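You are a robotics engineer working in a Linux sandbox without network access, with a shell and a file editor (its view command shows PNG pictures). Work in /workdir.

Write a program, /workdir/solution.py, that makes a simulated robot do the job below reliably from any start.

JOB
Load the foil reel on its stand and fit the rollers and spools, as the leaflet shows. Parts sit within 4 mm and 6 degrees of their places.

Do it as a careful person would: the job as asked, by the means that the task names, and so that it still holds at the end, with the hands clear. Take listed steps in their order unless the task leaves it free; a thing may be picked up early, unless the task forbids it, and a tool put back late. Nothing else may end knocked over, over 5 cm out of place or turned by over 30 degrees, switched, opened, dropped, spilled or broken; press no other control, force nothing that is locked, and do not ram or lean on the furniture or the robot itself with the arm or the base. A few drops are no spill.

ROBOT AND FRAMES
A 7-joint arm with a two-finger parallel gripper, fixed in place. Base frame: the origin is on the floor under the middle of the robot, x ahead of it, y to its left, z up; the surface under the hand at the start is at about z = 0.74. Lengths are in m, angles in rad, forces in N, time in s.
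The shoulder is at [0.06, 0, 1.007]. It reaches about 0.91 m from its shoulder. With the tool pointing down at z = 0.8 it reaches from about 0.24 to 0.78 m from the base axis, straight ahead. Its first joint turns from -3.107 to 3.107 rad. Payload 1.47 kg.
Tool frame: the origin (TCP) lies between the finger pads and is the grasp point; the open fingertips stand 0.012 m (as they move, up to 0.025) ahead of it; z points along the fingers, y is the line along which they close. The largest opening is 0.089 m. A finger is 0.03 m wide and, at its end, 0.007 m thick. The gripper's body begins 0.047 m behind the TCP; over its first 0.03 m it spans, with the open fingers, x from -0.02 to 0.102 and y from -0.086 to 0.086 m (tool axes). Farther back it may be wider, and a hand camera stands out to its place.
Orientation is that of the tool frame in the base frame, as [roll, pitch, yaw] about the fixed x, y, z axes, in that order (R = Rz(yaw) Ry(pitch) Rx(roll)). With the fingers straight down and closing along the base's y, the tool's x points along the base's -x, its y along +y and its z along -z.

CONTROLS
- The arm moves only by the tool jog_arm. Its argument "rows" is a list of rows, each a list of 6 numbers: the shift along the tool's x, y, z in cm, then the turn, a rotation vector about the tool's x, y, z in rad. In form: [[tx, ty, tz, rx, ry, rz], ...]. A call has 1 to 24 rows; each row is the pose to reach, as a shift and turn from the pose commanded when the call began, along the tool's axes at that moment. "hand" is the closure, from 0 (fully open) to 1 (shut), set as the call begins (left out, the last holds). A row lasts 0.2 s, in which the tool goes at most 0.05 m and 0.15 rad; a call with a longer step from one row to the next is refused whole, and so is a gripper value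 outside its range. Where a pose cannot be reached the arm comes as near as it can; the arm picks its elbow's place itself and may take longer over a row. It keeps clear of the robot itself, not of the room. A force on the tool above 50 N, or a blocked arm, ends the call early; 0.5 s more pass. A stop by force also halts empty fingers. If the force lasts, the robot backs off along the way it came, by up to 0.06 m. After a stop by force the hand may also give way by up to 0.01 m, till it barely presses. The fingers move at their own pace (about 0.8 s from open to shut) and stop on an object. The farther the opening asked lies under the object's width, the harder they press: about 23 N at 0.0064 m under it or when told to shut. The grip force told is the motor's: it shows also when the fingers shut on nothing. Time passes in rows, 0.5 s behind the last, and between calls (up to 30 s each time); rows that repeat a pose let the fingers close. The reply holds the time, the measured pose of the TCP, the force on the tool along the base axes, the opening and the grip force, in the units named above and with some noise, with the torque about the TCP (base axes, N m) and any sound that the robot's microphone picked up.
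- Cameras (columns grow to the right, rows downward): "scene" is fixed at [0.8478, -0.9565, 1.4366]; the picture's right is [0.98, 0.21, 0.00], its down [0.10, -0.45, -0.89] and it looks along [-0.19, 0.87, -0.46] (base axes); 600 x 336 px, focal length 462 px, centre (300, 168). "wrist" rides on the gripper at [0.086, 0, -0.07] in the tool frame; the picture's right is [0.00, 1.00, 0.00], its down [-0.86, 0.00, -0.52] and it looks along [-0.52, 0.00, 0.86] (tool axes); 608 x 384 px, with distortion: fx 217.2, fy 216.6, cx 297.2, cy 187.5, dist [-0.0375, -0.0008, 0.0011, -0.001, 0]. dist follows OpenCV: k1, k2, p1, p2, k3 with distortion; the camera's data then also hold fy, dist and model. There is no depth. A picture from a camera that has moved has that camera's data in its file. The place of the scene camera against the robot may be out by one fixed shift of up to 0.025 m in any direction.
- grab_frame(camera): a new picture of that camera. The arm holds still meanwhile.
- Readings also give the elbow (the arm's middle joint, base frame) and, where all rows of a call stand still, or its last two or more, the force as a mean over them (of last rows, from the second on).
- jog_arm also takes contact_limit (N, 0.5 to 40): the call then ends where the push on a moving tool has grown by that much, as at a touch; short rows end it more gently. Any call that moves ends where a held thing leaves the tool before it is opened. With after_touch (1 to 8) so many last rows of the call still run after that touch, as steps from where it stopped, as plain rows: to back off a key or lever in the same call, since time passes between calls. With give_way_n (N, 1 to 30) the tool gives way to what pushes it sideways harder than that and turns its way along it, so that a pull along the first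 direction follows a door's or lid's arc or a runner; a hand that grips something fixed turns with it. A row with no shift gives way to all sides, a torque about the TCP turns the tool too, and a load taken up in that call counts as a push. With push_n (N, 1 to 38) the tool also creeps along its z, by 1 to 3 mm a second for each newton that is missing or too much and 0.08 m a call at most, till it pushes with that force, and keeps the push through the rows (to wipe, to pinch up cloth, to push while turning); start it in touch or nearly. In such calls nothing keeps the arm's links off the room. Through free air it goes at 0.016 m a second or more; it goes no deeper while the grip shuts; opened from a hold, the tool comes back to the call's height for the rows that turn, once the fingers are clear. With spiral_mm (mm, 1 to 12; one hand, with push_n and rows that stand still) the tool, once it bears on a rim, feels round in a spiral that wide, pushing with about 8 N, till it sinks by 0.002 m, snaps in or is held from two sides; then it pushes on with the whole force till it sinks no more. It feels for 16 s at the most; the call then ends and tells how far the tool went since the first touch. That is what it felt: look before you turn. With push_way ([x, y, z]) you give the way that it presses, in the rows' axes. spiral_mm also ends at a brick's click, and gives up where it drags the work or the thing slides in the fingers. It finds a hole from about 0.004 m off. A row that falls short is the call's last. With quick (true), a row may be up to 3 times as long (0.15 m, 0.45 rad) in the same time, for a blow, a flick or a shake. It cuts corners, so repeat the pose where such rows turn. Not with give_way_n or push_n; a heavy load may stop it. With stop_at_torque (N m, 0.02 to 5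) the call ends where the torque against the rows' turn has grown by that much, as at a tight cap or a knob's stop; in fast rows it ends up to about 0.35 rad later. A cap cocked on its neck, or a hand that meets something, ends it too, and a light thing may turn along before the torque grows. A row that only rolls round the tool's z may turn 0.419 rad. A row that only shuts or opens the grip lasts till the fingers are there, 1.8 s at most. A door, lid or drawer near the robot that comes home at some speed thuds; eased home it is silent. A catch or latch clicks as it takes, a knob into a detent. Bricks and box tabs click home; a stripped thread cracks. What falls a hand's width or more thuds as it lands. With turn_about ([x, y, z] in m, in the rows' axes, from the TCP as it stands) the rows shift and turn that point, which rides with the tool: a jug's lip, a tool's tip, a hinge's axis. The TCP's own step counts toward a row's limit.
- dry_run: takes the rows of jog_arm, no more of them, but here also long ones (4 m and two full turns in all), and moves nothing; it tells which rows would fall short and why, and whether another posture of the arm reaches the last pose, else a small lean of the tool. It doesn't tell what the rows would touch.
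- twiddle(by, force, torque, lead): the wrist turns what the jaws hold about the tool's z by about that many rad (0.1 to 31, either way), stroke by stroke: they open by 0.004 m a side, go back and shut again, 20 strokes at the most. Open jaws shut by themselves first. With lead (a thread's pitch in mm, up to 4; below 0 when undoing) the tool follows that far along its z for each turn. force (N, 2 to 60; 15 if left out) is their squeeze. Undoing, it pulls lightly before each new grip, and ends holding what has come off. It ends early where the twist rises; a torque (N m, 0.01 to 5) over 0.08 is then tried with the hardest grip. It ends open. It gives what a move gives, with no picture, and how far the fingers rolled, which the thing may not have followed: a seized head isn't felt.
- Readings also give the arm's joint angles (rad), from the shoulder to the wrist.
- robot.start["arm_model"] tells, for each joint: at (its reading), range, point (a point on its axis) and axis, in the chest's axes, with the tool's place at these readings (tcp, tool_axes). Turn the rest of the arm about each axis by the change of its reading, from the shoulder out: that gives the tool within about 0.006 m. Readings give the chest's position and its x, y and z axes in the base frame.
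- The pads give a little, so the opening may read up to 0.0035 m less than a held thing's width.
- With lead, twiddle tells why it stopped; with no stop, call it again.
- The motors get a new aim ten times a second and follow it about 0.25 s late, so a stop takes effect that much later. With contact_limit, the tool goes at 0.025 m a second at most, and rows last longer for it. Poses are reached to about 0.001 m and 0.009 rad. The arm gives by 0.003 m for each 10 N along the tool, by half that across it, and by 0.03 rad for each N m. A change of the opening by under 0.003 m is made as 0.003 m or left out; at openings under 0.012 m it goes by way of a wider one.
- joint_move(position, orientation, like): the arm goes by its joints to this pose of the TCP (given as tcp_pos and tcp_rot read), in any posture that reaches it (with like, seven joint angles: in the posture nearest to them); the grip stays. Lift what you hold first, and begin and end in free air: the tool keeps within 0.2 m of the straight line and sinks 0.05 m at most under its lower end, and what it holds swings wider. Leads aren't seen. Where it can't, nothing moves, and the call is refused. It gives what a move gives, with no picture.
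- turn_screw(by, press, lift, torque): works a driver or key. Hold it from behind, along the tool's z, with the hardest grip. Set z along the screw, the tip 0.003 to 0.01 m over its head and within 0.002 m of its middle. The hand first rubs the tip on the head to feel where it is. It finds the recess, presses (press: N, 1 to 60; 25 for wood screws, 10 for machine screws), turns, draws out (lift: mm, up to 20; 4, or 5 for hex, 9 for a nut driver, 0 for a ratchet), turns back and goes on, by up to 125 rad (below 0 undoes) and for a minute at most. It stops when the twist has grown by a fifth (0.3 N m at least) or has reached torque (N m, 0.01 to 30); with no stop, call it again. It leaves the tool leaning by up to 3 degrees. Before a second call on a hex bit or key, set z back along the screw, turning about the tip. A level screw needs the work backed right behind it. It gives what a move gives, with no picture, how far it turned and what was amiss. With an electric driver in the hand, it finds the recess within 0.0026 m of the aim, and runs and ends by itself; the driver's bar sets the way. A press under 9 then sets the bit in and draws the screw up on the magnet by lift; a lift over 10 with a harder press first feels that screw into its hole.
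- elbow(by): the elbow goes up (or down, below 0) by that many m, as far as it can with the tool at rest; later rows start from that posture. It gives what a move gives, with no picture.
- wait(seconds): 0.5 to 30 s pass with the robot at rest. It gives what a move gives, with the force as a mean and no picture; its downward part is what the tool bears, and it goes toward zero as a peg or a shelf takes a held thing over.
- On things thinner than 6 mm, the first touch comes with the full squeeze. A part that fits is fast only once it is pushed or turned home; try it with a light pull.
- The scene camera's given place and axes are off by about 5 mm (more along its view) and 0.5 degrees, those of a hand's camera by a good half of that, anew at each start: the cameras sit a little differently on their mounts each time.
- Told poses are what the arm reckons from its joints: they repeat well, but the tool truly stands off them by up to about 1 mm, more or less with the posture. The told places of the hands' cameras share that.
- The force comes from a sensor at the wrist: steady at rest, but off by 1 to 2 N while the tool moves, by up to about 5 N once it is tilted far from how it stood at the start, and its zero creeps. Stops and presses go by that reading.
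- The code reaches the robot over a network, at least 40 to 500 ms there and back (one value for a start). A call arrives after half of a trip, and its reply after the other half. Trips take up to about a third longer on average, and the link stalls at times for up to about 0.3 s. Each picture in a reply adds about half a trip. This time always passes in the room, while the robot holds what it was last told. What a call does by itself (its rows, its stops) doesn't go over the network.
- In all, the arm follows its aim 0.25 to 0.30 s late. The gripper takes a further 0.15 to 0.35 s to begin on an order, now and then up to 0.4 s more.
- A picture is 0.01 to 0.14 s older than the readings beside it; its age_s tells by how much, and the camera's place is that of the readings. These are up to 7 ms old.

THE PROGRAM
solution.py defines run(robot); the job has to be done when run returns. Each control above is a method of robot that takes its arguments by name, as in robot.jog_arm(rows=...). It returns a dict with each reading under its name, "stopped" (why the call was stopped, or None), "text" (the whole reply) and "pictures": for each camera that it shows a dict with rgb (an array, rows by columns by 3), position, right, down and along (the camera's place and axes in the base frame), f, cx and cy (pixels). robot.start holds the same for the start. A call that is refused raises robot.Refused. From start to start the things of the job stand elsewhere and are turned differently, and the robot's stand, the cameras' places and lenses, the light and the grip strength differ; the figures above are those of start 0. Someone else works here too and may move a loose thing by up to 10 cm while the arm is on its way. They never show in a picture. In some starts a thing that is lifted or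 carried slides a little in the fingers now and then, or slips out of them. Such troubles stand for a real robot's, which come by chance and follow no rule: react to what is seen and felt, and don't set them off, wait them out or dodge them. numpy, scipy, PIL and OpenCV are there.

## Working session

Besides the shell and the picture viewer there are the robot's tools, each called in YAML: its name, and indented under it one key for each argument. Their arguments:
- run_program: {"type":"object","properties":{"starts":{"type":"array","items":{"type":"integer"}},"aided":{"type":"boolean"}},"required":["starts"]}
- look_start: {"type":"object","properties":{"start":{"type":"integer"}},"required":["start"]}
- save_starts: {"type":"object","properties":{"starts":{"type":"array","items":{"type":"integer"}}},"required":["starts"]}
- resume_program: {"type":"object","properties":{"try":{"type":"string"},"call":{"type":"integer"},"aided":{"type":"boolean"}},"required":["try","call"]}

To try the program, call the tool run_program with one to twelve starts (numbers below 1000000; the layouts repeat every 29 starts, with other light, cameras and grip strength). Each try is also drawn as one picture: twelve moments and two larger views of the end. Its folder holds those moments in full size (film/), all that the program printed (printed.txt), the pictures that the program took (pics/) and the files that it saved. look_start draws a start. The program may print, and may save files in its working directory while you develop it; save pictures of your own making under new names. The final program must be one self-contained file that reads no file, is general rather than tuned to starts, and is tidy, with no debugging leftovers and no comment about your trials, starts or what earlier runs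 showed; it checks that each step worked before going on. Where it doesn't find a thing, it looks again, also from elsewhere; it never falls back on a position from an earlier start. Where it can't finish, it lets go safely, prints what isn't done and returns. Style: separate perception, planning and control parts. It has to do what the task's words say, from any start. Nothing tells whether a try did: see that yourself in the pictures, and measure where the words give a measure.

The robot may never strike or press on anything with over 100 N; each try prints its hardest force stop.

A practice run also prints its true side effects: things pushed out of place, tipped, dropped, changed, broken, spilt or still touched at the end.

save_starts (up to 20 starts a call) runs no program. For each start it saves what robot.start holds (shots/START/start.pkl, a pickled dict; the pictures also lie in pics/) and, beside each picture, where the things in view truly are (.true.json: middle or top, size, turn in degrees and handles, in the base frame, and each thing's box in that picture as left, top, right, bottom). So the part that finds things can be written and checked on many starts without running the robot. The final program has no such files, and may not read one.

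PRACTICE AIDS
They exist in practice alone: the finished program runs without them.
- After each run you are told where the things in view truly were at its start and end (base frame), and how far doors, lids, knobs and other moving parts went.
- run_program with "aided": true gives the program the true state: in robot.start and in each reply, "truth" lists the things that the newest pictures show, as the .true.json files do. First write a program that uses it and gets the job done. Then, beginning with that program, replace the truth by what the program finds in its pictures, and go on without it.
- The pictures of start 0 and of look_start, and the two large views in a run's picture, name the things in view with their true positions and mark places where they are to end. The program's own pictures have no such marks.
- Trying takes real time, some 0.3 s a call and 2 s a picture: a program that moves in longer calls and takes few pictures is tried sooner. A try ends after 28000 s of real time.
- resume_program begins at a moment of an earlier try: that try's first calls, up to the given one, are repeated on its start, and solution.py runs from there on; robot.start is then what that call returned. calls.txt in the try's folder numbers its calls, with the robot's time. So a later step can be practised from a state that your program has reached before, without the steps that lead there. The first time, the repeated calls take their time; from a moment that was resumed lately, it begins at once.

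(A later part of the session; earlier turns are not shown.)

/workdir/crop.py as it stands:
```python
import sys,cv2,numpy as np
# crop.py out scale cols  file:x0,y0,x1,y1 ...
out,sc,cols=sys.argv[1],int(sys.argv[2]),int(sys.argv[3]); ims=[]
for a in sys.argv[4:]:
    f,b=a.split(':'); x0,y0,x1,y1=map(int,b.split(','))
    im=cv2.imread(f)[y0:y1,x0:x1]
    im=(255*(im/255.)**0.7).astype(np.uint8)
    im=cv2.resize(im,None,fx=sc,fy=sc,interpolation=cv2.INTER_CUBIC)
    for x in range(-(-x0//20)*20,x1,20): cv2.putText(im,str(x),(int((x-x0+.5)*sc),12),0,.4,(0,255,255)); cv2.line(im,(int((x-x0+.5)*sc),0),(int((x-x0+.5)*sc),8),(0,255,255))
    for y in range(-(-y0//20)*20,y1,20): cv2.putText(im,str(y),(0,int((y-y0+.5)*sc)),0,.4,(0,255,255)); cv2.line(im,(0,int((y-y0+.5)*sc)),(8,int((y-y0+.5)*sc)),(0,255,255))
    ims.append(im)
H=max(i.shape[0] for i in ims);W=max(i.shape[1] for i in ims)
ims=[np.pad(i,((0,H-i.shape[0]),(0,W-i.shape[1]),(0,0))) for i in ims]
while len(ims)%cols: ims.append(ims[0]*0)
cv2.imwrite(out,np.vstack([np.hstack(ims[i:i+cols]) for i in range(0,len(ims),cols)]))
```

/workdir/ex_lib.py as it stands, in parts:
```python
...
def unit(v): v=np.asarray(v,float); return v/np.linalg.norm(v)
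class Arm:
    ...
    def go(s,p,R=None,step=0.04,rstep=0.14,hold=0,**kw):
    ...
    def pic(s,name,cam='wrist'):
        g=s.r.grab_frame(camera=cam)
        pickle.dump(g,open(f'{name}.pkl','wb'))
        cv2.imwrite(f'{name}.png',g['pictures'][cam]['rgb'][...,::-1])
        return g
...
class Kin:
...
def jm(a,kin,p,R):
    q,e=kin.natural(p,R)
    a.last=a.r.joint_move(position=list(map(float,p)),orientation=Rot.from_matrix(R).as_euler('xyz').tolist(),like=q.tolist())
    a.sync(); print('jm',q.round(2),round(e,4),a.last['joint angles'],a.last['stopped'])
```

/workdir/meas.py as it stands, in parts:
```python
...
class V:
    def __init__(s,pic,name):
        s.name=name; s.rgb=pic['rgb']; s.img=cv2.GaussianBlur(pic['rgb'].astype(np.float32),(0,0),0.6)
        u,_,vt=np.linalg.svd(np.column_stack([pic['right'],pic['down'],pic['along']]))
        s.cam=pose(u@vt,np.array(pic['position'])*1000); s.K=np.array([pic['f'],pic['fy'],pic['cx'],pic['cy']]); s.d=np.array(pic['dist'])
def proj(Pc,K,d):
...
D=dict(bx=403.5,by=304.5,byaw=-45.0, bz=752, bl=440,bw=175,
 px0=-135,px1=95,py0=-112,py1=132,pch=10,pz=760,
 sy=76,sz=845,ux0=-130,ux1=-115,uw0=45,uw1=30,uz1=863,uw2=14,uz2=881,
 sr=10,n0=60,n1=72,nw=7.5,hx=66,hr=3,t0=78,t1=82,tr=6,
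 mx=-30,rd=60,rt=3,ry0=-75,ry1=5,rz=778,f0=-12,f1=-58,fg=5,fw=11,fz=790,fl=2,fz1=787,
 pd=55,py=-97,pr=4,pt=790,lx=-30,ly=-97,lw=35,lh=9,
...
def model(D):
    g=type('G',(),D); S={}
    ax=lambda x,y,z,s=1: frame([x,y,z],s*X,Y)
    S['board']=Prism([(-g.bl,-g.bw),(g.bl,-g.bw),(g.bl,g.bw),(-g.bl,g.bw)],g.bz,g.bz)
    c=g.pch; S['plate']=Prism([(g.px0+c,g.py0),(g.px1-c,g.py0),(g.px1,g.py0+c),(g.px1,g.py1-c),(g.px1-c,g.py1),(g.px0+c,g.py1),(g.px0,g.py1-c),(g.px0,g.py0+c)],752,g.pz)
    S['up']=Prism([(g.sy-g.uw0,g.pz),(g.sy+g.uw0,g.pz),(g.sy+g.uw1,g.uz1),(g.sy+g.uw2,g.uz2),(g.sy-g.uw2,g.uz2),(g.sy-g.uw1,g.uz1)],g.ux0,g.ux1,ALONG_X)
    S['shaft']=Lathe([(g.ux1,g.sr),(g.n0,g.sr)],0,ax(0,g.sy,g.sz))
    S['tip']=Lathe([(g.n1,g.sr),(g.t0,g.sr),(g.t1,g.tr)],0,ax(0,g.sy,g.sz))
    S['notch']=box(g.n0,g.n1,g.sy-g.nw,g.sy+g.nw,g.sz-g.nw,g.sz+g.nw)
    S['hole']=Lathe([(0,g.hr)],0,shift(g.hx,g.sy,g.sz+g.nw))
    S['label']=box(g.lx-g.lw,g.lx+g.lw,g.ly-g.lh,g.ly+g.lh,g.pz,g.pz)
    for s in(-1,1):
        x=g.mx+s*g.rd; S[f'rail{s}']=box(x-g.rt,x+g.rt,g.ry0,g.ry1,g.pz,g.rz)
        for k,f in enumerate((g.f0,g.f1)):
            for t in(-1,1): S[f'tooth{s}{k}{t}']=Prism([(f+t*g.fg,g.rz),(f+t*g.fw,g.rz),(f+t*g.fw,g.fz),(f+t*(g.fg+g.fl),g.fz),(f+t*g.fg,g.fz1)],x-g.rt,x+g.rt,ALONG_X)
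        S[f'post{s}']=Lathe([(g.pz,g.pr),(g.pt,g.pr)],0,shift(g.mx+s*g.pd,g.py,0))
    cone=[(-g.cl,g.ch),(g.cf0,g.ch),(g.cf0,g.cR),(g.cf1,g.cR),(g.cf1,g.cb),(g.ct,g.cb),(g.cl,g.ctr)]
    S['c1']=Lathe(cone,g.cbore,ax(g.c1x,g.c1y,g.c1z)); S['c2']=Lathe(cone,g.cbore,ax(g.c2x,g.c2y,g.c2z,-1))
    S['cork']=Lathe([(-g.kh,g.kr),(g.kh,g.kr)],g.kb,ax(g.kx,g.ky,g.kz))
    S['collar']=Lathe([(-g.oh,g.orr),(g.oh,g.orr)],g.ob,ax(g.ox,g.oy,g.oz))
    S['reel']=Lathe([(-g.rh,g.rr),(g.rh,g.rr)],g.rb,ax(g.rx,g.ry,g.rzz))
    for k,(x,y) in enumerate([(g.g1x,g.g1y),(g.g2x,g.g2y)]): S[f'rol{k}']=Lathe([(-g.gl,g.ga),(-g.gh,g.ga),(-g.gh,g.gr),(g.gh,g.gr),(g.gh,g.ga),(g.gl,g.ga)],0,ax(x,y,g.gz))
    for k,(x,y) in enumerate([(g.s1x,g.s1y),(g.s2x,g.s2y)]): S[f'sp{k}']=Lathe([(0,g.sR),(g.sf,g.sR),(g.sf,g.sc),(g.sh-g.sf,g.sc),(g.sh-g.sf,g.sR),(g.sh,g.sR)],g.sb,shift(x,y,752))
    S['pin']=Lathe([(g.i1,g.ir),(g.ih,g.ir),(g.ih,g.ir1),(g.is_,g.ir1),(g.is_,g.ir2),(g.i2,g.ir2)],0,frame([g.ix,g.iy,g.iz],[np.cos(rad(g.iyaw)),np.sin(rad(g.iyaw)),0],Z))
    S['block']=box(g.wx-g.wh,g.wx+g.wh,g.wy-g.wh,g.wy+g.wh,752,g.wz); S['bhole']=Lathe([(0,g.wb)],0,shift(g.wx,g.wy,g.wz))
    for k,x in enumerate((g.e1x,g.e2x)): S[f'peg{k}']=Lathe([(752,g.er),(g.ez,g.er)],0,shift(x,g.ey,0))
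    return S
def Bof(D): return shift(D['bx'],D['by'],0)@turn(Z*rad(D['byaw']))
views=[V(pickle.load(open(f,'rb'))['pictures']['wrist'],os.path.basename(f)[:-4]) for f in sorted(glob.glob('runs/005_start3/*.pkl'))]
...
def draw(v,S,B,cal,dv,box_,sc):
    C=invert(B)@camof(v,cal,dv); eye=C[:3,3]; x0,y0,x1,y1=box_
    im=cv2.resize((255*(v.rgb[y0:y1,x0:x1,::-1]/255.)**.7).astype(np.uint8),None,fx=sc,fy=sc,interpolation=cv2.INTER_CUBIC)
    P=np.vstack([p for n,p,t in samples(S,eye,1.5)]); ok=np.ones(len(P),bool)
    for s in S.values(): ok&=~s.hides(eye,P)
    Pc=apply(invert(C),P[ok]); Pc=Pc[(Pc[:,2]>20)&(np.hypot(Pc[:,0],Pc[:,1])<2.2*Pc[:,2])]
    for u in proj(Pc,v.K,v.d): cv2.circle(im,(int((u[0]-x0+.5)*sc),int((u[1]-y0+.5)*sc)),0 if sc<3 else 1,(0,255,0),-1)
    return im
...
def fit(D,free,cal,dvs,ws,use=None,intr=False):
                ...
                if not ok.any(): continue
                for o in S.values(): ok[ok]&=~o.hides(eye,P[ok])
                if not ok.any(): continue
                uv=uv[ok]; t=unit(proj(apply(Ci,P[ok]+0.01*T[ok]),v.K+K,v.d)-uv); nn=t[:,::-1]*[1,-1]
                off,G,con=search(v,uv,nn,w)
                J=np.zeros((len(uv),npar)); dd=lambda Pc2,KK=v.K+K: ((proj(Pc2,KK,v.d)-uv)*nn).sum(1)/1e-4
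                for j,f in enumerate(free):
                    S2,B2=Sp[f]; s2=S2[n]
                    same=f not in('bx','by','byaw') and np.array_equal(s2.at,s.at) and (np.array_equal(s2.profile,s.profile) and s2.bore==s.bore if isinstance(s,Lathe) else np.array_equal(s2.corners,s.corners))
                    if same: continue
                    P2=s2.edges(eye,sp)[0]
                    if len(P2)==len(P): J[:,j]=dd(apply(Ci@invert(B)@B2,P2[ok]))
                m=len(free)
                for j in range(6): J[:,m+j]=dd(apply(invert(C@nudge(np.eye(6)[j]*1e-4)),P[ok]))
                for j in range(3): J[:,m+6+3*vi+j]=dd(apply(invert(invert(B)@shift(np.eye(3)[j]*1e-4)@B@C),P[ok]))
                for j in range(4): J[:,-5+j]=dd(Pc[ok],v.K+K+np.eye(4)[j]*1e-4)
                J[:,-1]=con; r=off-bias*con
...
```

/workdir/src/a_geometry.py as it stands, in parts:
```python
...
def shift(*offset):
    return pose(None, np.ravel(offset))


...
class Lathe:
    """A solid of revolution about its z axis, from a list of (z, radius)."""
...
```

View /workdir/v/a.png

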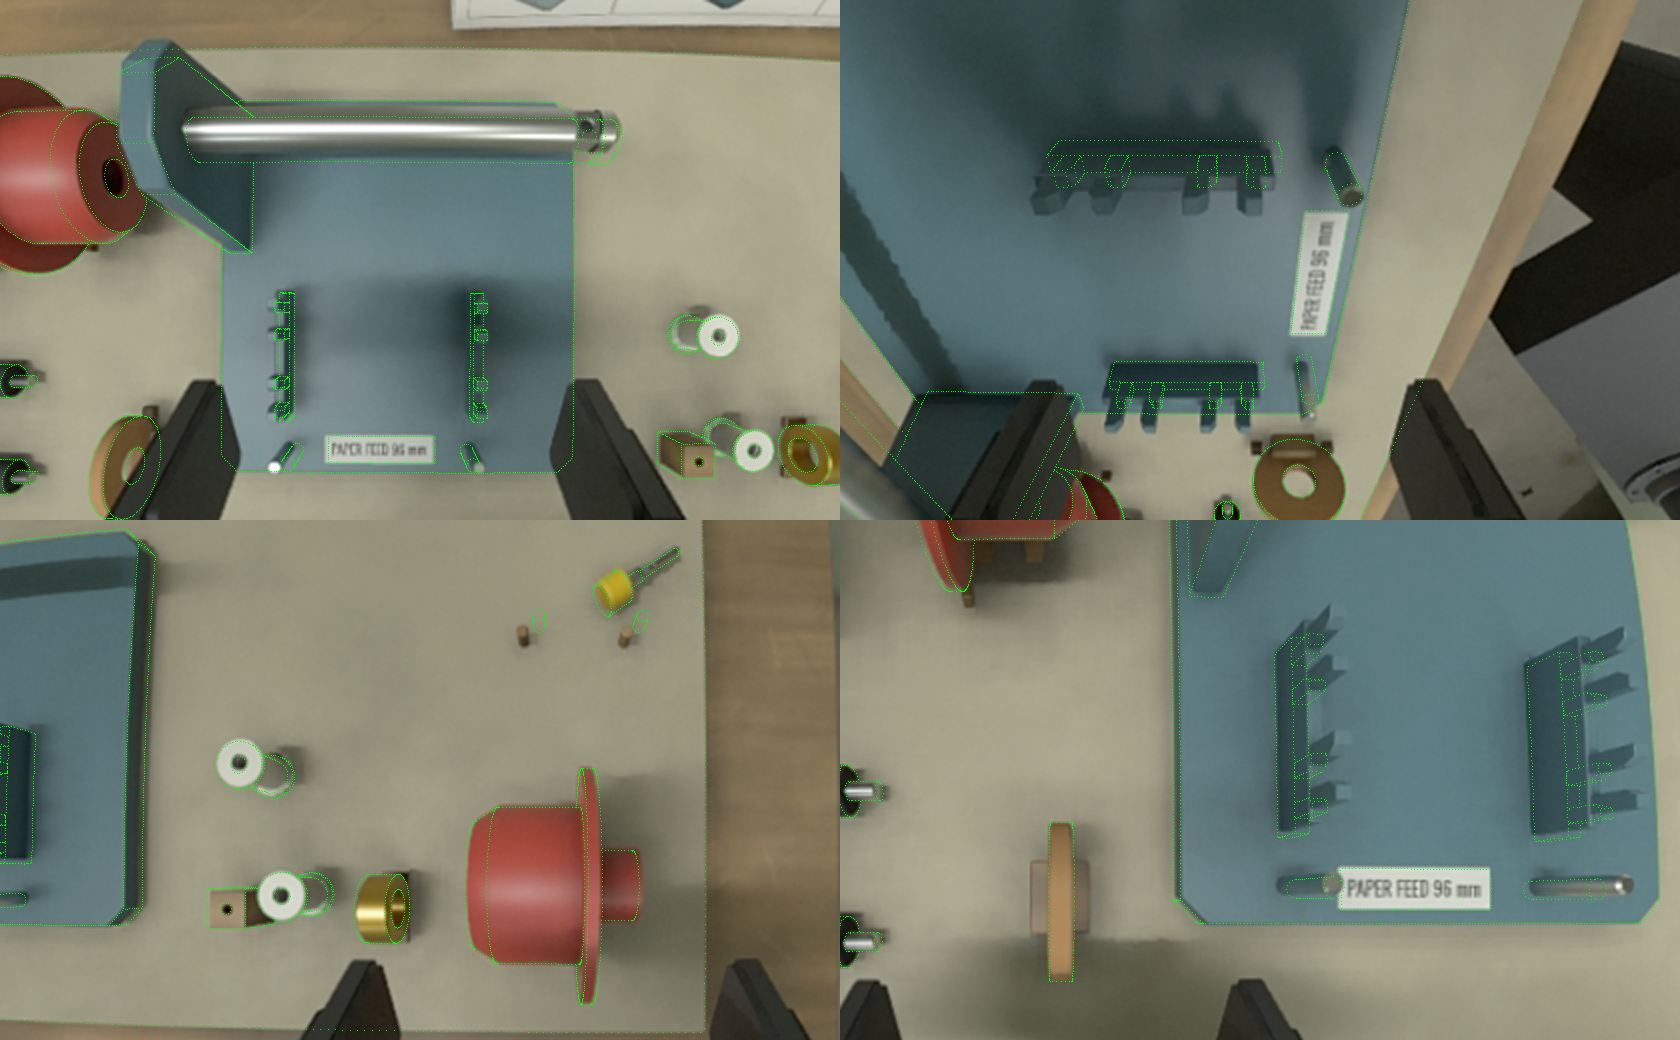

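```bash
cd /workdir; cat > meas2.py <<'E'
from meas import *
cal,dvs=pickle.load(open('cal.pkl','rb'))
D.update(rz=787,fz=802,fz1=798,rd=59,sy=80,sz=843,uw0=46,uw1=33,uw2=17,uz1=864,e1x=330,e2x=390,ey=60,pt=794,ry0=-73,ry1=4)
free=[k for k in D if k not in('bz','bl','bw')]
cal,dvs=fit(D,free,cal,dvs,[6,5,4,3,3,2,2,2,1.5,1.5])
print(' '.join(f'{k}={v:.1f}' for k,v in D.items()))
pickle.dump((cal,dvs),open('cal.pkl','wb')); pickle.dump(D,open('dims.pkl','wb'))
fit(dict(D),free,cal,dvs,[1.5,1.5],intr=True)
vi={v.name:i for i,v in enumerate(views)}
S=model(D); B=Bof(D)
ims=[draw(views[vi[n]],S,B,cal,dvs[vi[n]],b,3) for n,b in [('st2',(208,130,518,290)),('st4',(150,100,460,260)),('st6',(110,90,420,250)),('c2c',(298,0,608,160))]]
cv2.imwrite('v/a.png',np.vstack([np.hstack(ims[:2]),np.hstack(ims[2:])]))
E
time python3 meas2.py
```

```text
6 27479 med 0.299 cal [ 0.01 -1.37 -5.85] [0.17 0.04 0.09] K [ 0. -0. -0. -0.] bias -0.26 dv [0.36 0.64 0.26]
5 28441 med 0.258 cal [ 0.01 -1.28 -5.93] [0.17 0.05 0.09] K [ 0. -0. -0. -0.] bias -0.33 dv [0.36 0.61 0.23]
4 28144 med 0.235 cal [-0.   -1.24 -5.95] [0.17 0.05 0.08] K [ 0. -0. -0. -0.] bias -0.35 dv [0.36 0.6  0.23]
3 28124 med 0.219 cal [-0.03 -1.2  -5.97] [0.17 0.06 0.07] K [ 0. -0. -0. -0.] bias -0.35 dv [0.35 0.57 0.22]
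3 28137 med 0.218 cal [-0.03 -1.19 -5.97] [0.17 0.06 0.07] K [ 0. -0. -0. -0.] bias -0.36 dv [0.35 0.56 0.22]
2 28142 med 0.205 cal [-0.06 -1.14 -5.99] [0.17 0.06 0.06] K [ 0. -0. -0. -0.] bias -0.36 dv [0.35 0.52 0.22]
2 28141 med 0.204 cal [-0.07 -1.13 -5.99] [0.17 0.06 0.06] K [ 0. -0. -0. -0.] bias -0.36 dv [0.35 0.51 0.22]
2 28149 med 0.203 cal [-0.07 -1.13 -5.98] [0.17 0.06 0.06] K [ 0. -0. -0. -0.] bias -0.35 dv [0.35 0.51 0.22]
1.5 28142 med 0.193 cal [-0.11 -1.11 -5.96] [0.17 0.07 0.05] K [ 0. -0. -0. -0.] bias -0.34 dv [0.33 0.47 0.22]
1.5 28144 med 0.192 cal [-0.11 -1.11 -5.95] [0.17 0.07 0.05] K [ 0. -0. -0. -0.] bias -0.34 dv [0.33 0.46 0.22]
bx=402.9 by=304.7 byaw=-45.0 bz=752.0 bl=440.0 bw=175.0 px0=-134.7 px1=94.6 py0=-112.0 py1=131.8 pch=12.0 pz=764.8 sy=80.0 sz=843.0 ux0=-128.6 ux1=-116.0 uw0=47.4 uw1=31.9 uz1=867.2 uw2=15.0 uz2=881.4 sr=10.3 n0=58.8 n1=71.6 nw=7.8 hx=64.3 hr=3.0 t0=76.9 t1=81.2 tr=5.9 mx=-31.5 rd=58.6 rt=2.8 ry0=-72.1 ry1=6.8 rz=788.4 f0=-10.1 f1=-55.2 fg=4.4 fw=12.0 fz=804.6 fl=2.7 fz1=800.7 pd=58.7 py=-95.3 pr=3.9 pt=798.1 lx=-31.5 ly=-96.3 lw=35.1 lh=9.0 c1x=-215.7 c1y=69.8 c1z=806.7 c2x=350.8 c2y=-85.1 c2z=807.0 ch=17.9 cf0=-14.5 cf1=-9.5 cR=54.0 cb=37.3 ct=25.7 ctr=30.9 cbore=11.7 cl=36.6 kx=-186.2 ky=-102.2 kz=782.8 kr=30.0 kh=3.0 kb=10.3 ox=255.2 oy=-99.9 oz=771.7 orr=19.0 oh=7.1 ob=10.1 rx=-345.4 ry=67.3 rzz=812.9 rr=59.9 rh=48.0 rb=38.0 g1x=-330.5 g1y=-54.7 g2x=-330.3 g2y=-119.8 gz=763.6 gr=11.0 gh=53.3 ga=4.0 gl=65.2 s1x=179.3 s1y=-20.1 s2x=203.2 s2y=-92.1 sR=12.8 sb=4.4 sc=9.6 sf=0.1 sh=30.7 ix=398.7 iy=97.9 iz=762.0 iyaw=34.6 ir=9.0 ih=-12.1 i1=-24.0 i2=27.1 is_=-2.2 ir1=3.9 ir2=2.2 wx=170.2 wy=-100.1 wh=9.9 wz=779.0 wb=3.0 e1x=330.4 e2x=390.4 ey=60.4 er=3.5 ez=766.0
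1.5 28144 med 0.179 cal [-0.29 -1.09 -5.84] [0.28 0.02 0.05] K [-0.07 -0.44 -0.4  -0.4 ] bias -0.34 dv [0.34 0.46 0.2 ]
1.5 28160 med 0.177 cal [-0.31 -1.08 -5.82] [0.3  0.01 0.05] K [-0.08 -0.52 -0.46 -0.42] bias -0.36 dv [0.34 0.46 0.21]
real	0m51.489s
user	0m55.360s
sys	0m1.295s
```

View /workdir/v/a.png

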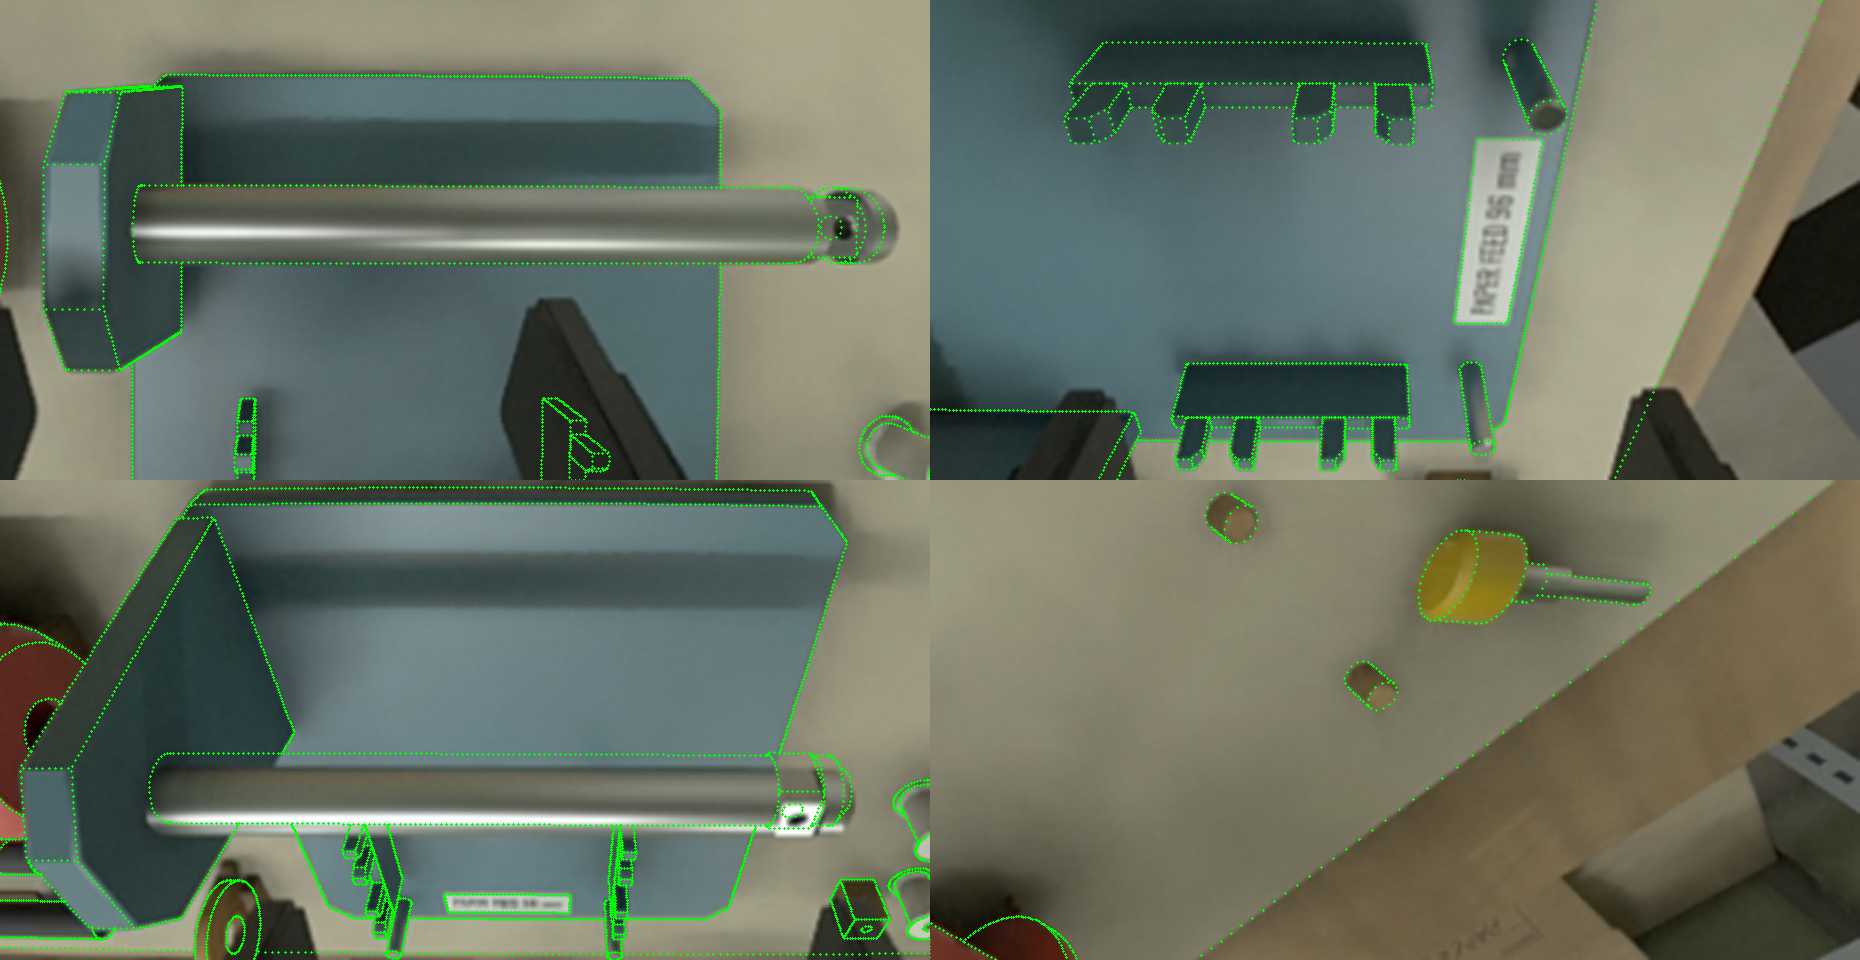

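```bash
cd /workdir; python3 - <<'E'
s=open('meas.py').read()
s=s.replace("pic['cx'],pic['cy']])","pic['cx']-.5,pic['cy']-.5])")
s=s.replace("shift(D['bx'],D['by'],0)","shift(D['bx'],D['by'],D.get('dz',0))").replace("f not in('bx','by','byaw')","f not in('bx','by','byaw','dz')")
s=s.replace("S['pin']=Lathe([(g.i1,g.ir),","S['pin']=Lathe([(g.i1-2,g.ir-2),(g.i1,g.ir),")
s=s.replace("(g.pt,g.pr)]","(g.pt-g.pc,g.pr),(g.pt,g.pr2)]")
open('meas.py','w').write(s)
s=open('meas2.py').read()
s=s.replace(s[s.index('D.update'):s.index('free=')],"D.update(sz=849,dz=.7,pz=764,sf=2,is_=1,i1=-25,pc=1.5,pr2=3,n0=60,n1=72,hx=66,t0=78,t1=82)\n").replace("[6,5,4,3,3,2,2,2,1.5,1.5]","[3,3,2,2,2,1.5,1.5,1.5]").replace("fit(dict(D),free,cal,dvs,[1.5,1.5],intr=True)\n","")
s=s.replace("[('st2',(208,130,518,290)),('st4',(150,100,460,260)),('st6',(110,90,420,250)),('c2c',(298,0,608,160))]","[('st1',(270,180,350,240)),('st5',(275,155,355,215)),('st6',(340,165,420,225)),('c2c',(460,5,540,65)),('col2',(215,108,295,168)),('ck',(520,150,600,210))]").replace("b,3)","b,6)").replace("ims[:2]","ims[:3]").replace("ims[2:]","ims[3:]")
open('meas2.py','w').write(s)
E
python3 meas2.py | tail -2
```

```text
1.5 28377 med 0.171 cal [-0.2  -2.   -4.64] [ 0.26 -0.    0.06] K [ 0. -0. -0. -0.] bias -0.37 dv [0.21 0.25 0.18]
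bx=403.1 by=304.8 byaw=-45.0 bz=752.0 bl=440.0 bw=175.0 px0=-134.6 px1=94.6 py0=-111.6 py1=132.0 pch=11.5 pz=765.4 sy=80.4 sz=848.4 ux0=-128.5 ux1=-115.9 uw0=47.5 uw1=31.9 uz1=867.9 uw2=15.0 uz2=882.1 sr=10.0 n0=58.7 n1=70.3 nw=6.7 hx=65.0 hr=3.3 t0=76.3 t1=80.4 tr=5.8 mx=-31.5 rd=58.6 rt=2.8 ry0=-71.8 ry1=7.1 rz=789.0 f0=-9.8 f1=-54.9 fg=4.4 fw=12.0 fz=805.2 fl=2.7 fz1=801.3 pd=58.7 py=-94.9 pr=3.9 pt=799.5 lx=-31.4 ly=-96.0 lw=35.1 lh=9.0 c1x=-215.5 c1y=70.2 c1z=807.5 c2x=350.7 c2y=-85.0 c2z=807.2 ch=18.0 cf0=-14.5 cf1=-9.5 cR=54.0 cb=37.3 ct=25.6 ctr=30.9 cbore=11.7 cl=36.6 kx=-186.2 ky=-101.8 kz=783.4 kr=30.0 kh=3.0 kb=10.3 ox=255.1 oy=-99.7 oz=772.0 orr=19.0 oh=7.1 ob=10.0 rx=-345.4 ry=67.8 rzz=813.6 rr=60.0 rh=48.1 rb=38.0 g1x=-330.4 g1y=-54.3 g2x=-330.3 g2y=-119.3 gz=764.3 gr=11.1 gh=53.4 ga=4.0 gl=65.2 s1x=179.2 s1y=-19.9 s2x=203.1 s2y=-91.9 sR=12.8 sb=4.4 sc=9.7 sf=0.1 sh=31.0 ix=398.8 iy=97.8 iz=762.4 iyaw=34.7 ir=8.8 ih=-12.1 i1=-24.1 i2=26.8 is_=0.4 ir1=4.0 ir2=2.2 wx=170.2 wy=-99.9 wh=9.9 wz=779.3 wb=3.0 e1x=330.4 e2x=390.4 ey=60.4 er=3.5 ez=766.3 dz=-2.0 pc=0.9 pr2=2.8
```

View /workdir/v/a.png

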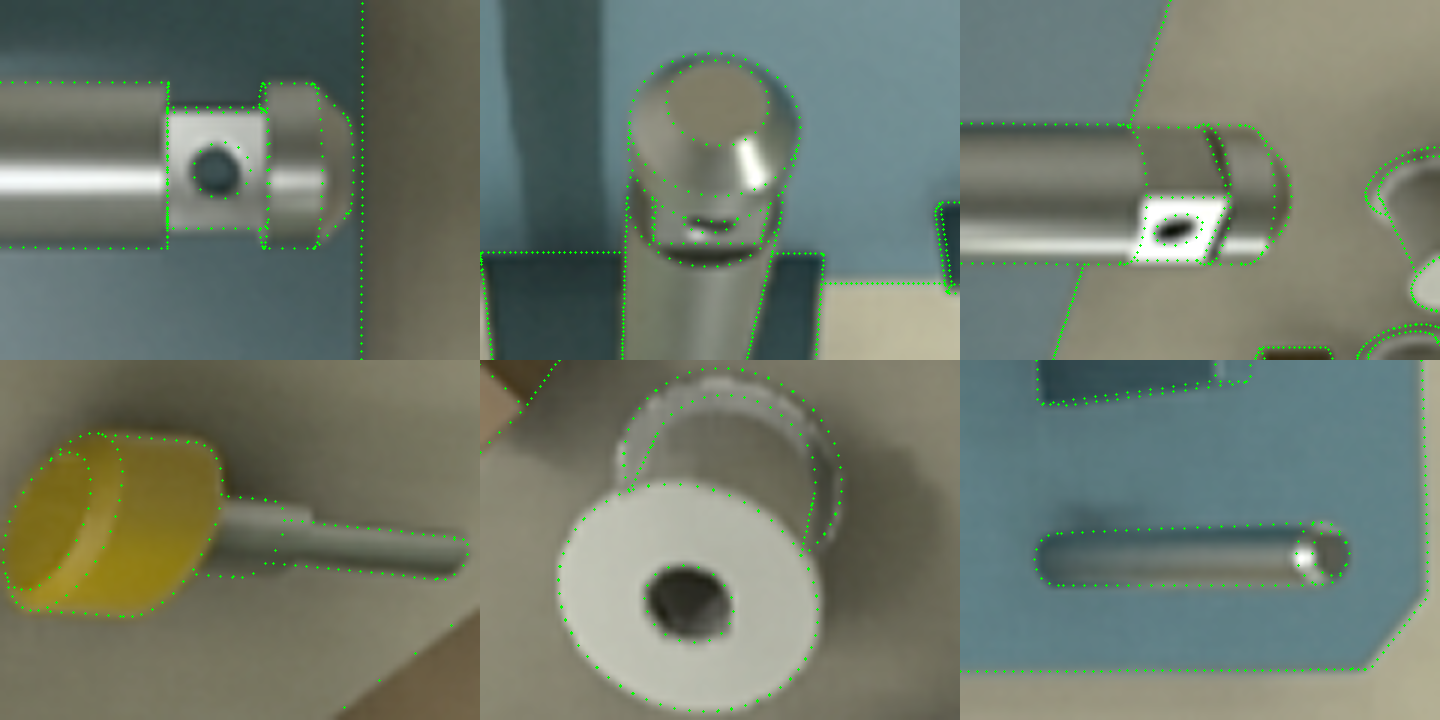

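```bash
cd /workdir; cat > ex1.py <<'E'
def run(robot):
    a=Arm(robot); kin=Kin(robot.start)
    c=robot.start['pictures']['scene']; 
    r=np.radians
    a.go([a.p[0],a.p[1],1.15])
    al=unit([*c['along'][:2],0]); az=np.arctan2(al[1],al[0])
    p=c['position']+0.42*c['along']-0.04*np.array([0,0,1])
    print(p)
    def Rd(az): return Rot.from_euler('z',az).as_matrix()@np.diag([-1.,1,-1])
    tilt=Rot.from_rotvec(c['right']*-np.arcsin(-c['along'][2])).as_matrix()
    jm(a,kin,p,tilt@Rd(az))
    for h in (0,0.33,0.75,1.0):
        a.go(p,hold=6,hand=h); print(h,a.last['opening'],a.last['grasp_force'],a.last['time']); a.pic(f'g0_{h}','scene'); a.pic(f'w_{h}')
    for h in (0.9,0.8,0.6,0.5,0.4,0.2,0.1,0.75):
        a.go(p,hold=0,hand=h); print(h,a.last['opening'],a.last['grasp_force'],a.last['time'])
    a.go(p,tilt@Rd(az+np.pi/2),hold=1); a.pic('g1','scene'); print(a.last['text'])
    a.go(p,tilt@Rd(az+np.pi),hold=1); a.pic('g2','scene'); print(a.last['text'])
    d=robot.dry_run(rows=[[0,0,-20,0,0,0],[0,0,-90,0,0,0]]); print(d)
E
cat ex_lib.py ex1.py > solution.py
```

```text
(no output)
```

run_program:
  starts: [3]
  aided: true

```text
start 3: the program ran to its end; ended at 42 s after 27 calls; force stops 0; side effects: none; picture: runs/006_start3/film.png
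truly, at the start (base frame, m): cork brake disc middle [0.2, 0.364, 0.782], turned 45.0 degrees; core cone middle [0.3, 0.506, 0.806], turned 101.0 degrees; core cone middle [0.591, -0.004, 0.806], turned 169.0 degrees; narrow foil reel middle [0.207, 0.596, 0.812], turned 45.0 degrees; brass collar middle [0.513, 0.053, 0.771], turned 45.0 degrees; lock pin middle [0.754, 0.091, 0.761], turned -100.0 degrees; guide roller middle [0.131, 0.499, 0.763], turned -135.0 degrees; edge spool middle [0.515, 0.163, 0.767], turned -133.0 degrees; guide roller middle [0.085, 0.453, 0.763], turned -135.0 degrees; edge spool middle [0.482, 0.095, 0.767], turned -136.0 degrees
truly, at the end (base frame, m): cork brake disc middle [0.2, 0.364, 0.782], turned 45.0 degrees; core cone middle [0.3, 0.506, 0.806], turned 101.0 degrees; core cone middle [0.591, -0.004, 0.806], turned 169.0 degrees; narrow foil reel middle [0.207, 0.596, 0.812], turned 45.0 degrees; brass collar middle [0.513, 0.053, 0.771], turned 45.0 degrees; lock pin middle [0.754, 0.091, 0.761], turned -100.0 degrees; guide roller middle [0.131, 0.499, 0.763], turned -135.0 degrees; edge spool middle [0.515, 0.163, 0.767], turned -133.0 degrees; guide roller middle [0.085, 0.453, 0.763], turned -135.0 degrees; edge spool middle [0.482, 0.095, 0.767], turned -136.0 degrees
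, -0.01]
opening: 0.0216
grasp_force: 0.0
joint angles: [-0.065, 0.024, -0.197, 1.922, -0.377, 1.042, -0.328]
elbow: [0.1181, -0.0139, 1.299]
joints allow a turn about the tool's z of: [3.316, -2.618]
chest position: [0.0, -0.0002, 1.007]
chest axes: [[1.0, 0.0, 0.0], [0.0, 1.0, 0.0], [0.0, 0.0, 1.0]]
time: 40.9
tcp_pos: [0.5499, -0.1977, 1.0255]
tcp_rot: [-3.141, 0.374, 1.81]
ft_force: [0.1, 0.4, 0.2]
ft_torque: [-0.02, 0.02, -0.01]
opening: 0.0216
grasp_force: 0.1
joint angles: [-0.086, 0.024, -0.176, 1.92, -0.374, 1.044, -1.908]
elbow: [0.1181, -0.0139, 1.299]
joints allow a turn about the tool's z of: [4.887, -1.047]
chest position: [0.0, -0.0002, 1.007]
chest axes: [[1.0, 0.0, 0.0], [0.0, 1.0, 0.0], [0.0, 0.0, 1.0]]
{'stopped': None, 'text': 'would fall short: row 2 (row 2: the arm is stretched; short by 0.578 m and 0.0 rad; no clear posture reaches the last pose from here)', 'would fall short': 'row 2 (row 2: the arm is stretched; short by 0.578 m and 0.0 rad; no clear posture reaches the last pose from here)', 'truth': [{'name': 'cork brake disc', 'centre': [0.2, 0.364, 0.782], 'size': [0.06, 0.06, 0.008], 'yaw': 45.0, 'tilt': 90, 'foot_top_z': [0.75, 0.814]}, {'name': 'core cone', 'centre': [0.3, 0.506, 0.806], 'size': [0.108, 0.108, 0.073], 'yaw': 101.0, 'tilt': 90, 'foot_top_z': [0.752, 0.86]}, {'name': 'core cone', 'centre': [0.591, -0.004, 0.806], 'size': [0.108, 0.108, 0.073], 'yaw': 169.0, 'tilt': 90, 'foot_top_z': [0.752, 0.86]}, {'name': 'narrow foil reel', 'centre': [0.207, 0.596, 0.812], 'size': [0.12, 0.12, 0.096], 'yaw': 45.0, 'tilt': 90, 'foot_top_z': [0.749, 0.874]}, {'name': 'brass collar', 'centre': [0.513, 0.053, 0.771], 'size': [0.038, 0.038, 0.016], 'yaw': 45.0, 'tilt': 90, 'foot_top_z': [0.747, 0.794]}, {'name': 'lock pin', 'centre': [0.754, 0.091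, 0.761], 'size': [0.018, 0.018, 0.054], 'yaw': -100.0, 'tilt': 90, 'foot_top_z': [0.752, 0.77]}, {'name': 'guide roller', 'centre': [0.131, 0.499, 0.763], 'size': [0.022, 0.022, 0.132], 'yaw': -135.0, 'tilt': 90, 'foot_top_z': [0.751, 0.775]}, {'name': 'edge spool', 'centre': [0.515, 0.163, 0.767], 'size': [0.026, 0.026, 0.03], 'yaw': -133.0, 'tilt': 0, 'foot_top_z': [0.752, 0.782]}, {'name': 'guide roller', 'centre': [0.085, 0.453, 0.763], 'size': [0.022, 0.022, 0.132], 'yaw': -135.0, 'tilt': 90, 'foot_top_z': [0.751, 0.775]}, {'name': 'edge spool', 'centre': [0.482, 0.095, 0.767], 'size': [0.026, 0.026, 0.03], 'yaw': -136.0, 'tilt': 0, 'foot_top_z': [0.752, 0.782]}], 'pictures': {}}
```

```bash
cd /workdir/runs/006_start3; head -16 printed.txt; python3 - <<'E'
import pickle,cv2,numpy as np
ims=[]
for n in ['g0_0','g0_0.75','g1','g2']:
    im=cv2.imread(n+'.png')[0:290,160:440]; im=(255*(im/255.)**.6).astype(np.uint8); im=cv2.resize(im,None,fx=2,fy=2,interpolation=cv2.INTER_CUBIC)
    ims.append(im)
w=[cv2.resize(cv2.imread(f'w_{h}.png'),(560,354)) for h in (0,0.33,0.75,1.0)]
cv2.imwrite('/workdir/v/a.png',np.vstack([np.hstack(ims[:3]),np.hstack([(255*(x/255.)**.6).astype(np.uint8) for x in w[1:]])]))
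E
```

```text
[ 0.549678 -0.198268  1.025348]
jm [-0.26  0.02  0.    1.92 -0.38  1.05  1.24] 0.0 [-0.045, 0.026, -0.218, 1.918, -0.372, 1.044, 1.232] None
0 0.0888 0.1 7.5
0.33 0.06 0.1 11.4
0.75 0.0221 0.1 15.4
1.0 0.0 22.9 19.5
0.9 0.0099 0.1 22.1
0.8 0.0179 0.1 23.6
0.6 0.0361 0.1 25.1
0.5 0.0449 0.0 26.8
0.4 0.0529 0.0 28.3
0.2 0.0708 0.0 30.0
0.1 0.08 0.1 31.5
0.75 0.0216 0.1 33.4
time: 36.9
tcp_pos: [0.5499, -0.1979, 1.0252]
```

View /workdir/v/a.png

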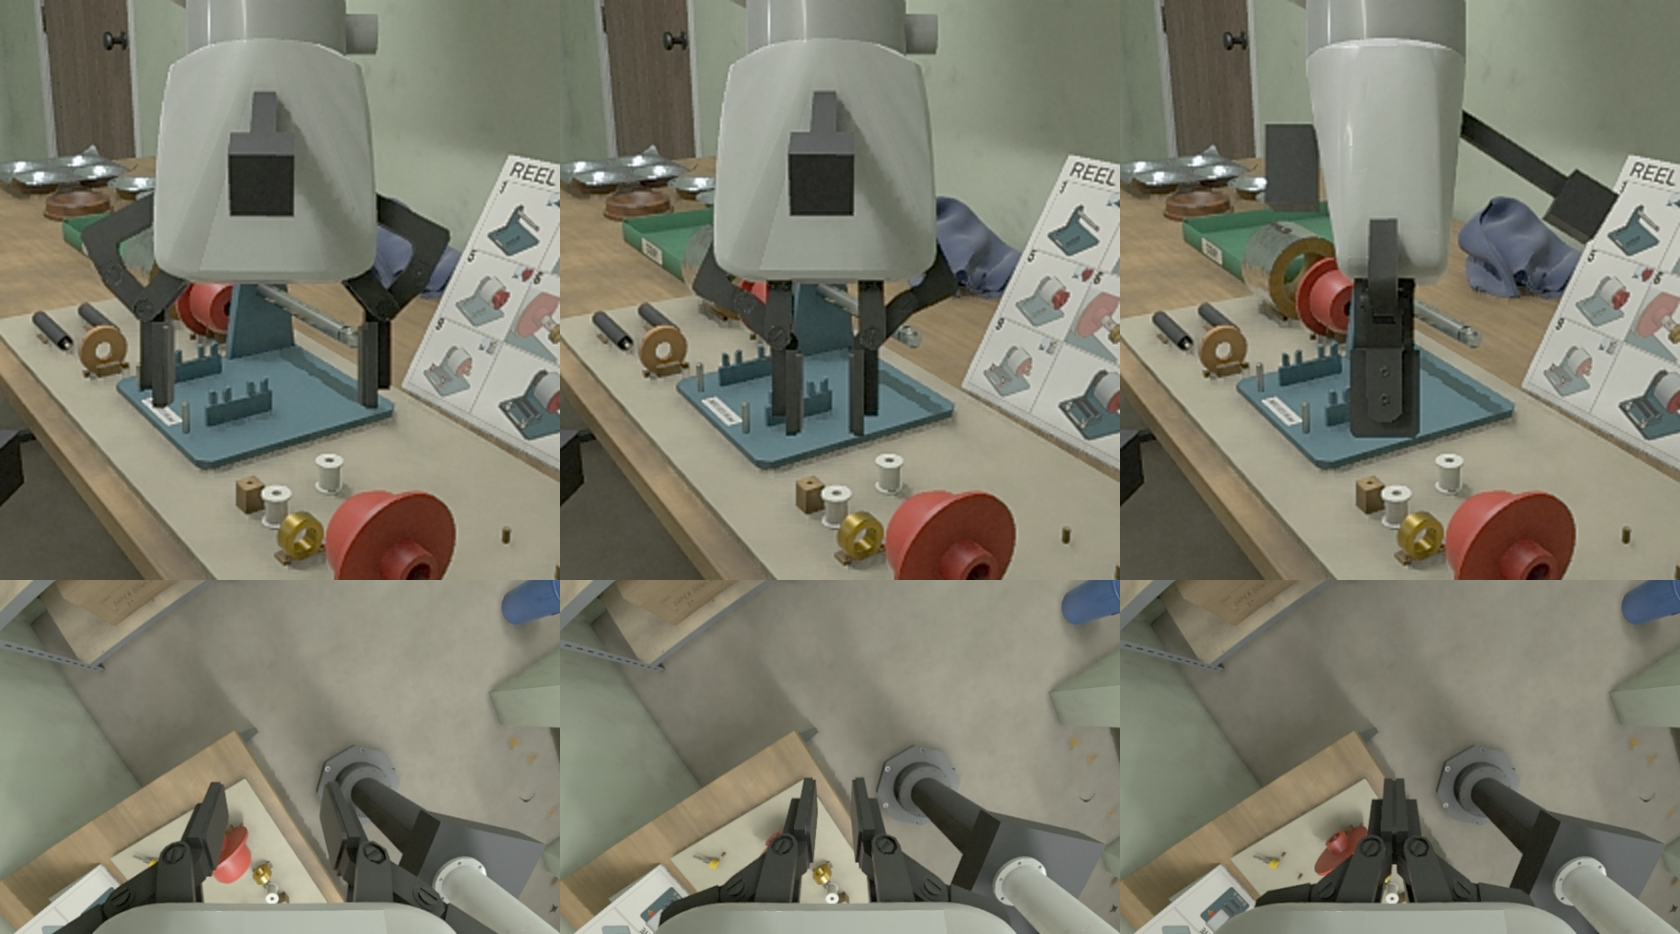

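```bash
cd /workdir; cat > meas3.py <<'E'
import meas
from meas import *
cal,dvs=pickle.load(open('cal.pkl','rb'))
print({k:(v if k!='pictures' else 0) for k,v in pickle.load(open('runs/005_start3/top.pkl','rb')).items() if k!='truth'})
def mk(gam):
  def search(v,uv,n,w):
    k=np.arange(-w-1,w+1.01,0.5); t=n[:,::-1]*[1,-1]
    prof=0
    for a in(-1,0,1):
        g=(uv[:,None]+k[None,:,None]*n[:,None]+a*t[:,None]).astype(np.float32); prof=prof+cv2.remap(v.lin,g[...,0],g[...,1],cv2.INTER_CUBIC)/3
    dif=prof[:,2:]-prof[:,:-2]; m=np.maximum(prof.mean(1,keepdims=True),1e-4)
    dif=dif*255/gam*m**(1/gam-1); G=np.linalg.norm(dif,axis=2); k=k[1:-1]
    pk=(G[:,1:-1]>G[:,:-2])&(G[:,1:-1]>=G[:,2:]); sc=np.where(pk,np.minimum(G[:,1:-1],25)*np.exp(-k[1:-1]**2/(2*(w*.7)**2)),0)
    i=sc.argmax(1)+1; r=np.arange(len(i)); a,b,c=G[r,i-1],G[r,i],G[r,i+1]
    off=k[i]+0.25*(a-c)/np.minimum(a-2*b+c,-1e-6)
    con=dif[r,i].sum(1)/((255*m[:,0]**(1/gam)).sum(1)+10)
    return off,np.where(sc.max(1)>0,b,0),con
  return search
for gam in (1,1.6,2.2):
    for v in views: v.lin=cv2.GaussianBlur((v.rgb.astype(np.float32)/255)**gam,(0,0),0.6)
    meas.search=mk(gam); print(gam); D2=dict(D); cal2,_=fit(D2,['bx','by','dz','bz'],cal,dvs,[2,2,2])
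free=[k for k in D if k not in('bl','bw','c1z')]
D['c1z']=806; D.update(sf=2.5,kh=4,oh=8,hr=2.8)
for k in 'pz sz uz1 uz2 rz fz fz1 pt c2z kz oz rzz gz iz wz ez'.split(): D[k]-=1.3
D['dz']+=1.3; D['bz']=751; D['sh']=30
cal,dvs=fit(D,free,cal,dvs,[2,2,1.5,1.5,1.5]); print(' '.join(f'{k}={v:.1f}' for k,v in D.items()))
E
python3 meas3.py; cd runs/005_start3;  python3 ../../crop.py ../../v/a.png 3 3 ro2.png:220,110,440,330 ck2.png:440,10,608,120 c2b.png:240,110,380,220 ck.png:0,0,300,110  c2c.png:220,80,380,190 st2.png:0,230,240,384
```

```text
{'stopped': None, 'text': 'taken', 'taken': '', 'pictures': 0}
1
2 28376 med 0.182 cal [-0.2  -1.99 -4.65] [ 0.26 -0.    0.06] K [ 0. -0. -0. -0.] bias -0.35 dv [0.21 0.26 0.18]
2 28377 med 0.182 cal [-0.2  -1.99 -4.65] [ 0.26 -0.    0.06] K [ 0. -0. -0. -0.] bias -0.35 dv [0.21 0.26 0.18]
2 28376 med 0.182 cal [-0.2  -1.99 -4.65] [ 0.26 -0.    0.06] K [ 0. -0. -0. -0.] bias -0.35 dv [0.21 0.26 0.18]
1.6
2 28376 med 0.177 cal [-0.2  -2.   -4.65] [ 0.26 -0.    0.06] K [ 0. -0. -0. -0.] bias -0.07 dv [0.21 0.26 0.18]
2 28375 med 0.178 cal [-0.2  -2.   -4.65] [ 0.26 -0.    0.06] K [ 0. -0. -0. -0.] bias -0.07 dv [0.21 0.26 0.19]
2 28376 med 0.178 cal [-0.2  -2.   -4.65] [ 0.26 -0.    0.06] K [ 0. -0. -0. -0.] bias -0.07 dv [0.21 0.26 0.18]
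2.2
2 28376 med 0.186 cal [-0.2  -2.01 -4.65] [ 0.26 -0.    0.06] K [ 0. -0. -0. -0.] bias 0.19 dv [0.21 0.26 0.19]
2 28376 med 0.187 cal [-0.2  -2.01 -4.65] [ 0.26 -0.    0.06] K [ 0. -0. -0. -0.] bias 0.19 dv [0.21 0.26 0.19]
2 28376 med 0.186 cal [-0.2  -2.01 -4.65] [ 0.26 -0.    0.06] K [ 0. -0. -0. -0.] bias 0.19 dv [0.21 0.26 0.19]
2 28058 med 0.187 cal [-0.2  -2.02 -4.64] [ 0.26 -0.    0.06] K [ 0. -0.  0. -0.] bias 0.21 dv [0.21 0.27 0.19]
2 28061 med 0.185 cal [-0.2  -2.02 -4.64] [ 0.26 -0.    0.06] K [ 0. -0. -0. -0.] bias 0.21 dv [0.21 0.27 0.19]
1.5 28060 med 0.175 cal [-0.2  -2.02 -4.59] [ 0.26 -0.    0.06] K [ 0. -0. -0. -0.] bias 0.2 dv [0.19 0.23 0.18]
1.5 28055 med 0.174 cal [-0.19 -2.02 -4.58] [ 0.26 -0.    0.06] K [ 0. -0. -0. -0.] bias 0.2 dv [0.19 0.23 0.18]
1.5 28051 med 0.173 cal [-0.19 -2.02 -4.58] [ 0.26 -0.    0.06] K [ 0. -0. -0. -0.] bias 0.2 dv [0.19 0.23 0.18]
bx=403.1 by=304.7 byaw=-45.0 bz=750.5 bl=440.0 bw=175.0 px0=-134.5 px1=94.5 py0=-111.6 py1=132.1 pch=11.5 pz=764.0 sy=80.4 sz=847.0 ux0=-128.4 ux1=-116.0 uw0=47.6 uw1=31.9 uz1=866.4 uw2=15.1 uz2=880.7 sr=10.0 n0=58.7 n1=70.2 nw=6.8 hx=64.4 hr=2.9 t0=76.2 t1=80.4 tr=5.8 mx=-31.5 rd=58.6 rt=2.8 ry0=-71.8 ry1=7.0 rz=787.5 f0=-9.8 f1=-54.9 fg=4.4 fw=11.9 fz=803.7 fl=2.6 fz1=799.8 pd=58.6 py=-95.0 pr=3.9 pt=798.0 lx=-31.5 ly=-96.0 lw=35.1 lh=9.0 c1x=-215.5 c1y=70.2 c1z=806.0 c2x=350.6 c2y=-85.0 c2z=805.7 ch=18.0 cf0=-14.5 cf1=-9.4 cR=54.0 cb=37.3 ct=25.6 ctr=30.9 cbore=11.6 cl=36.6 kx=-186.2 ky=-101.8 kz=781.9 kr=30.0 kh=3.1 kb=10.3 ox=255.1 oy=-99.7 oz=770.5 orr=19.0 oh=7.1 ob=10.0 rx=-345.4 ry=67.8 rzz=812.1 rr=60.0 rh=48.1 rb=38.0 g1x=-330.4 g1y=-54.2 g2x=-330.3 g2y=-119.3 gz=762.8 gr=11.1 gh=53.4 ga=4.0 gl=65.3 s1x=179.1 s1y=-19.9 s2x=203.0 s2y=-91.9 sR=12.8 sb=4.5 sc=9.6 sf=2.1 sh=29.7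 ix=398.7 iy=97.8 iz=760.8 iyaw=34.6 ir=9.0 ih=-12.1 i1=-24.2 i2=26.9 is_=0.5 ir1=3.9 ir2=2.2 wx=170.1 wy=-99.9 wh=9.9 wz=777.8 wb=3.0 e1x=330.3 e2x=390.3 ey=60.3 er=3.5 ez=764.8 dz=-0.6 pc=1.1 pr2=2.8
```

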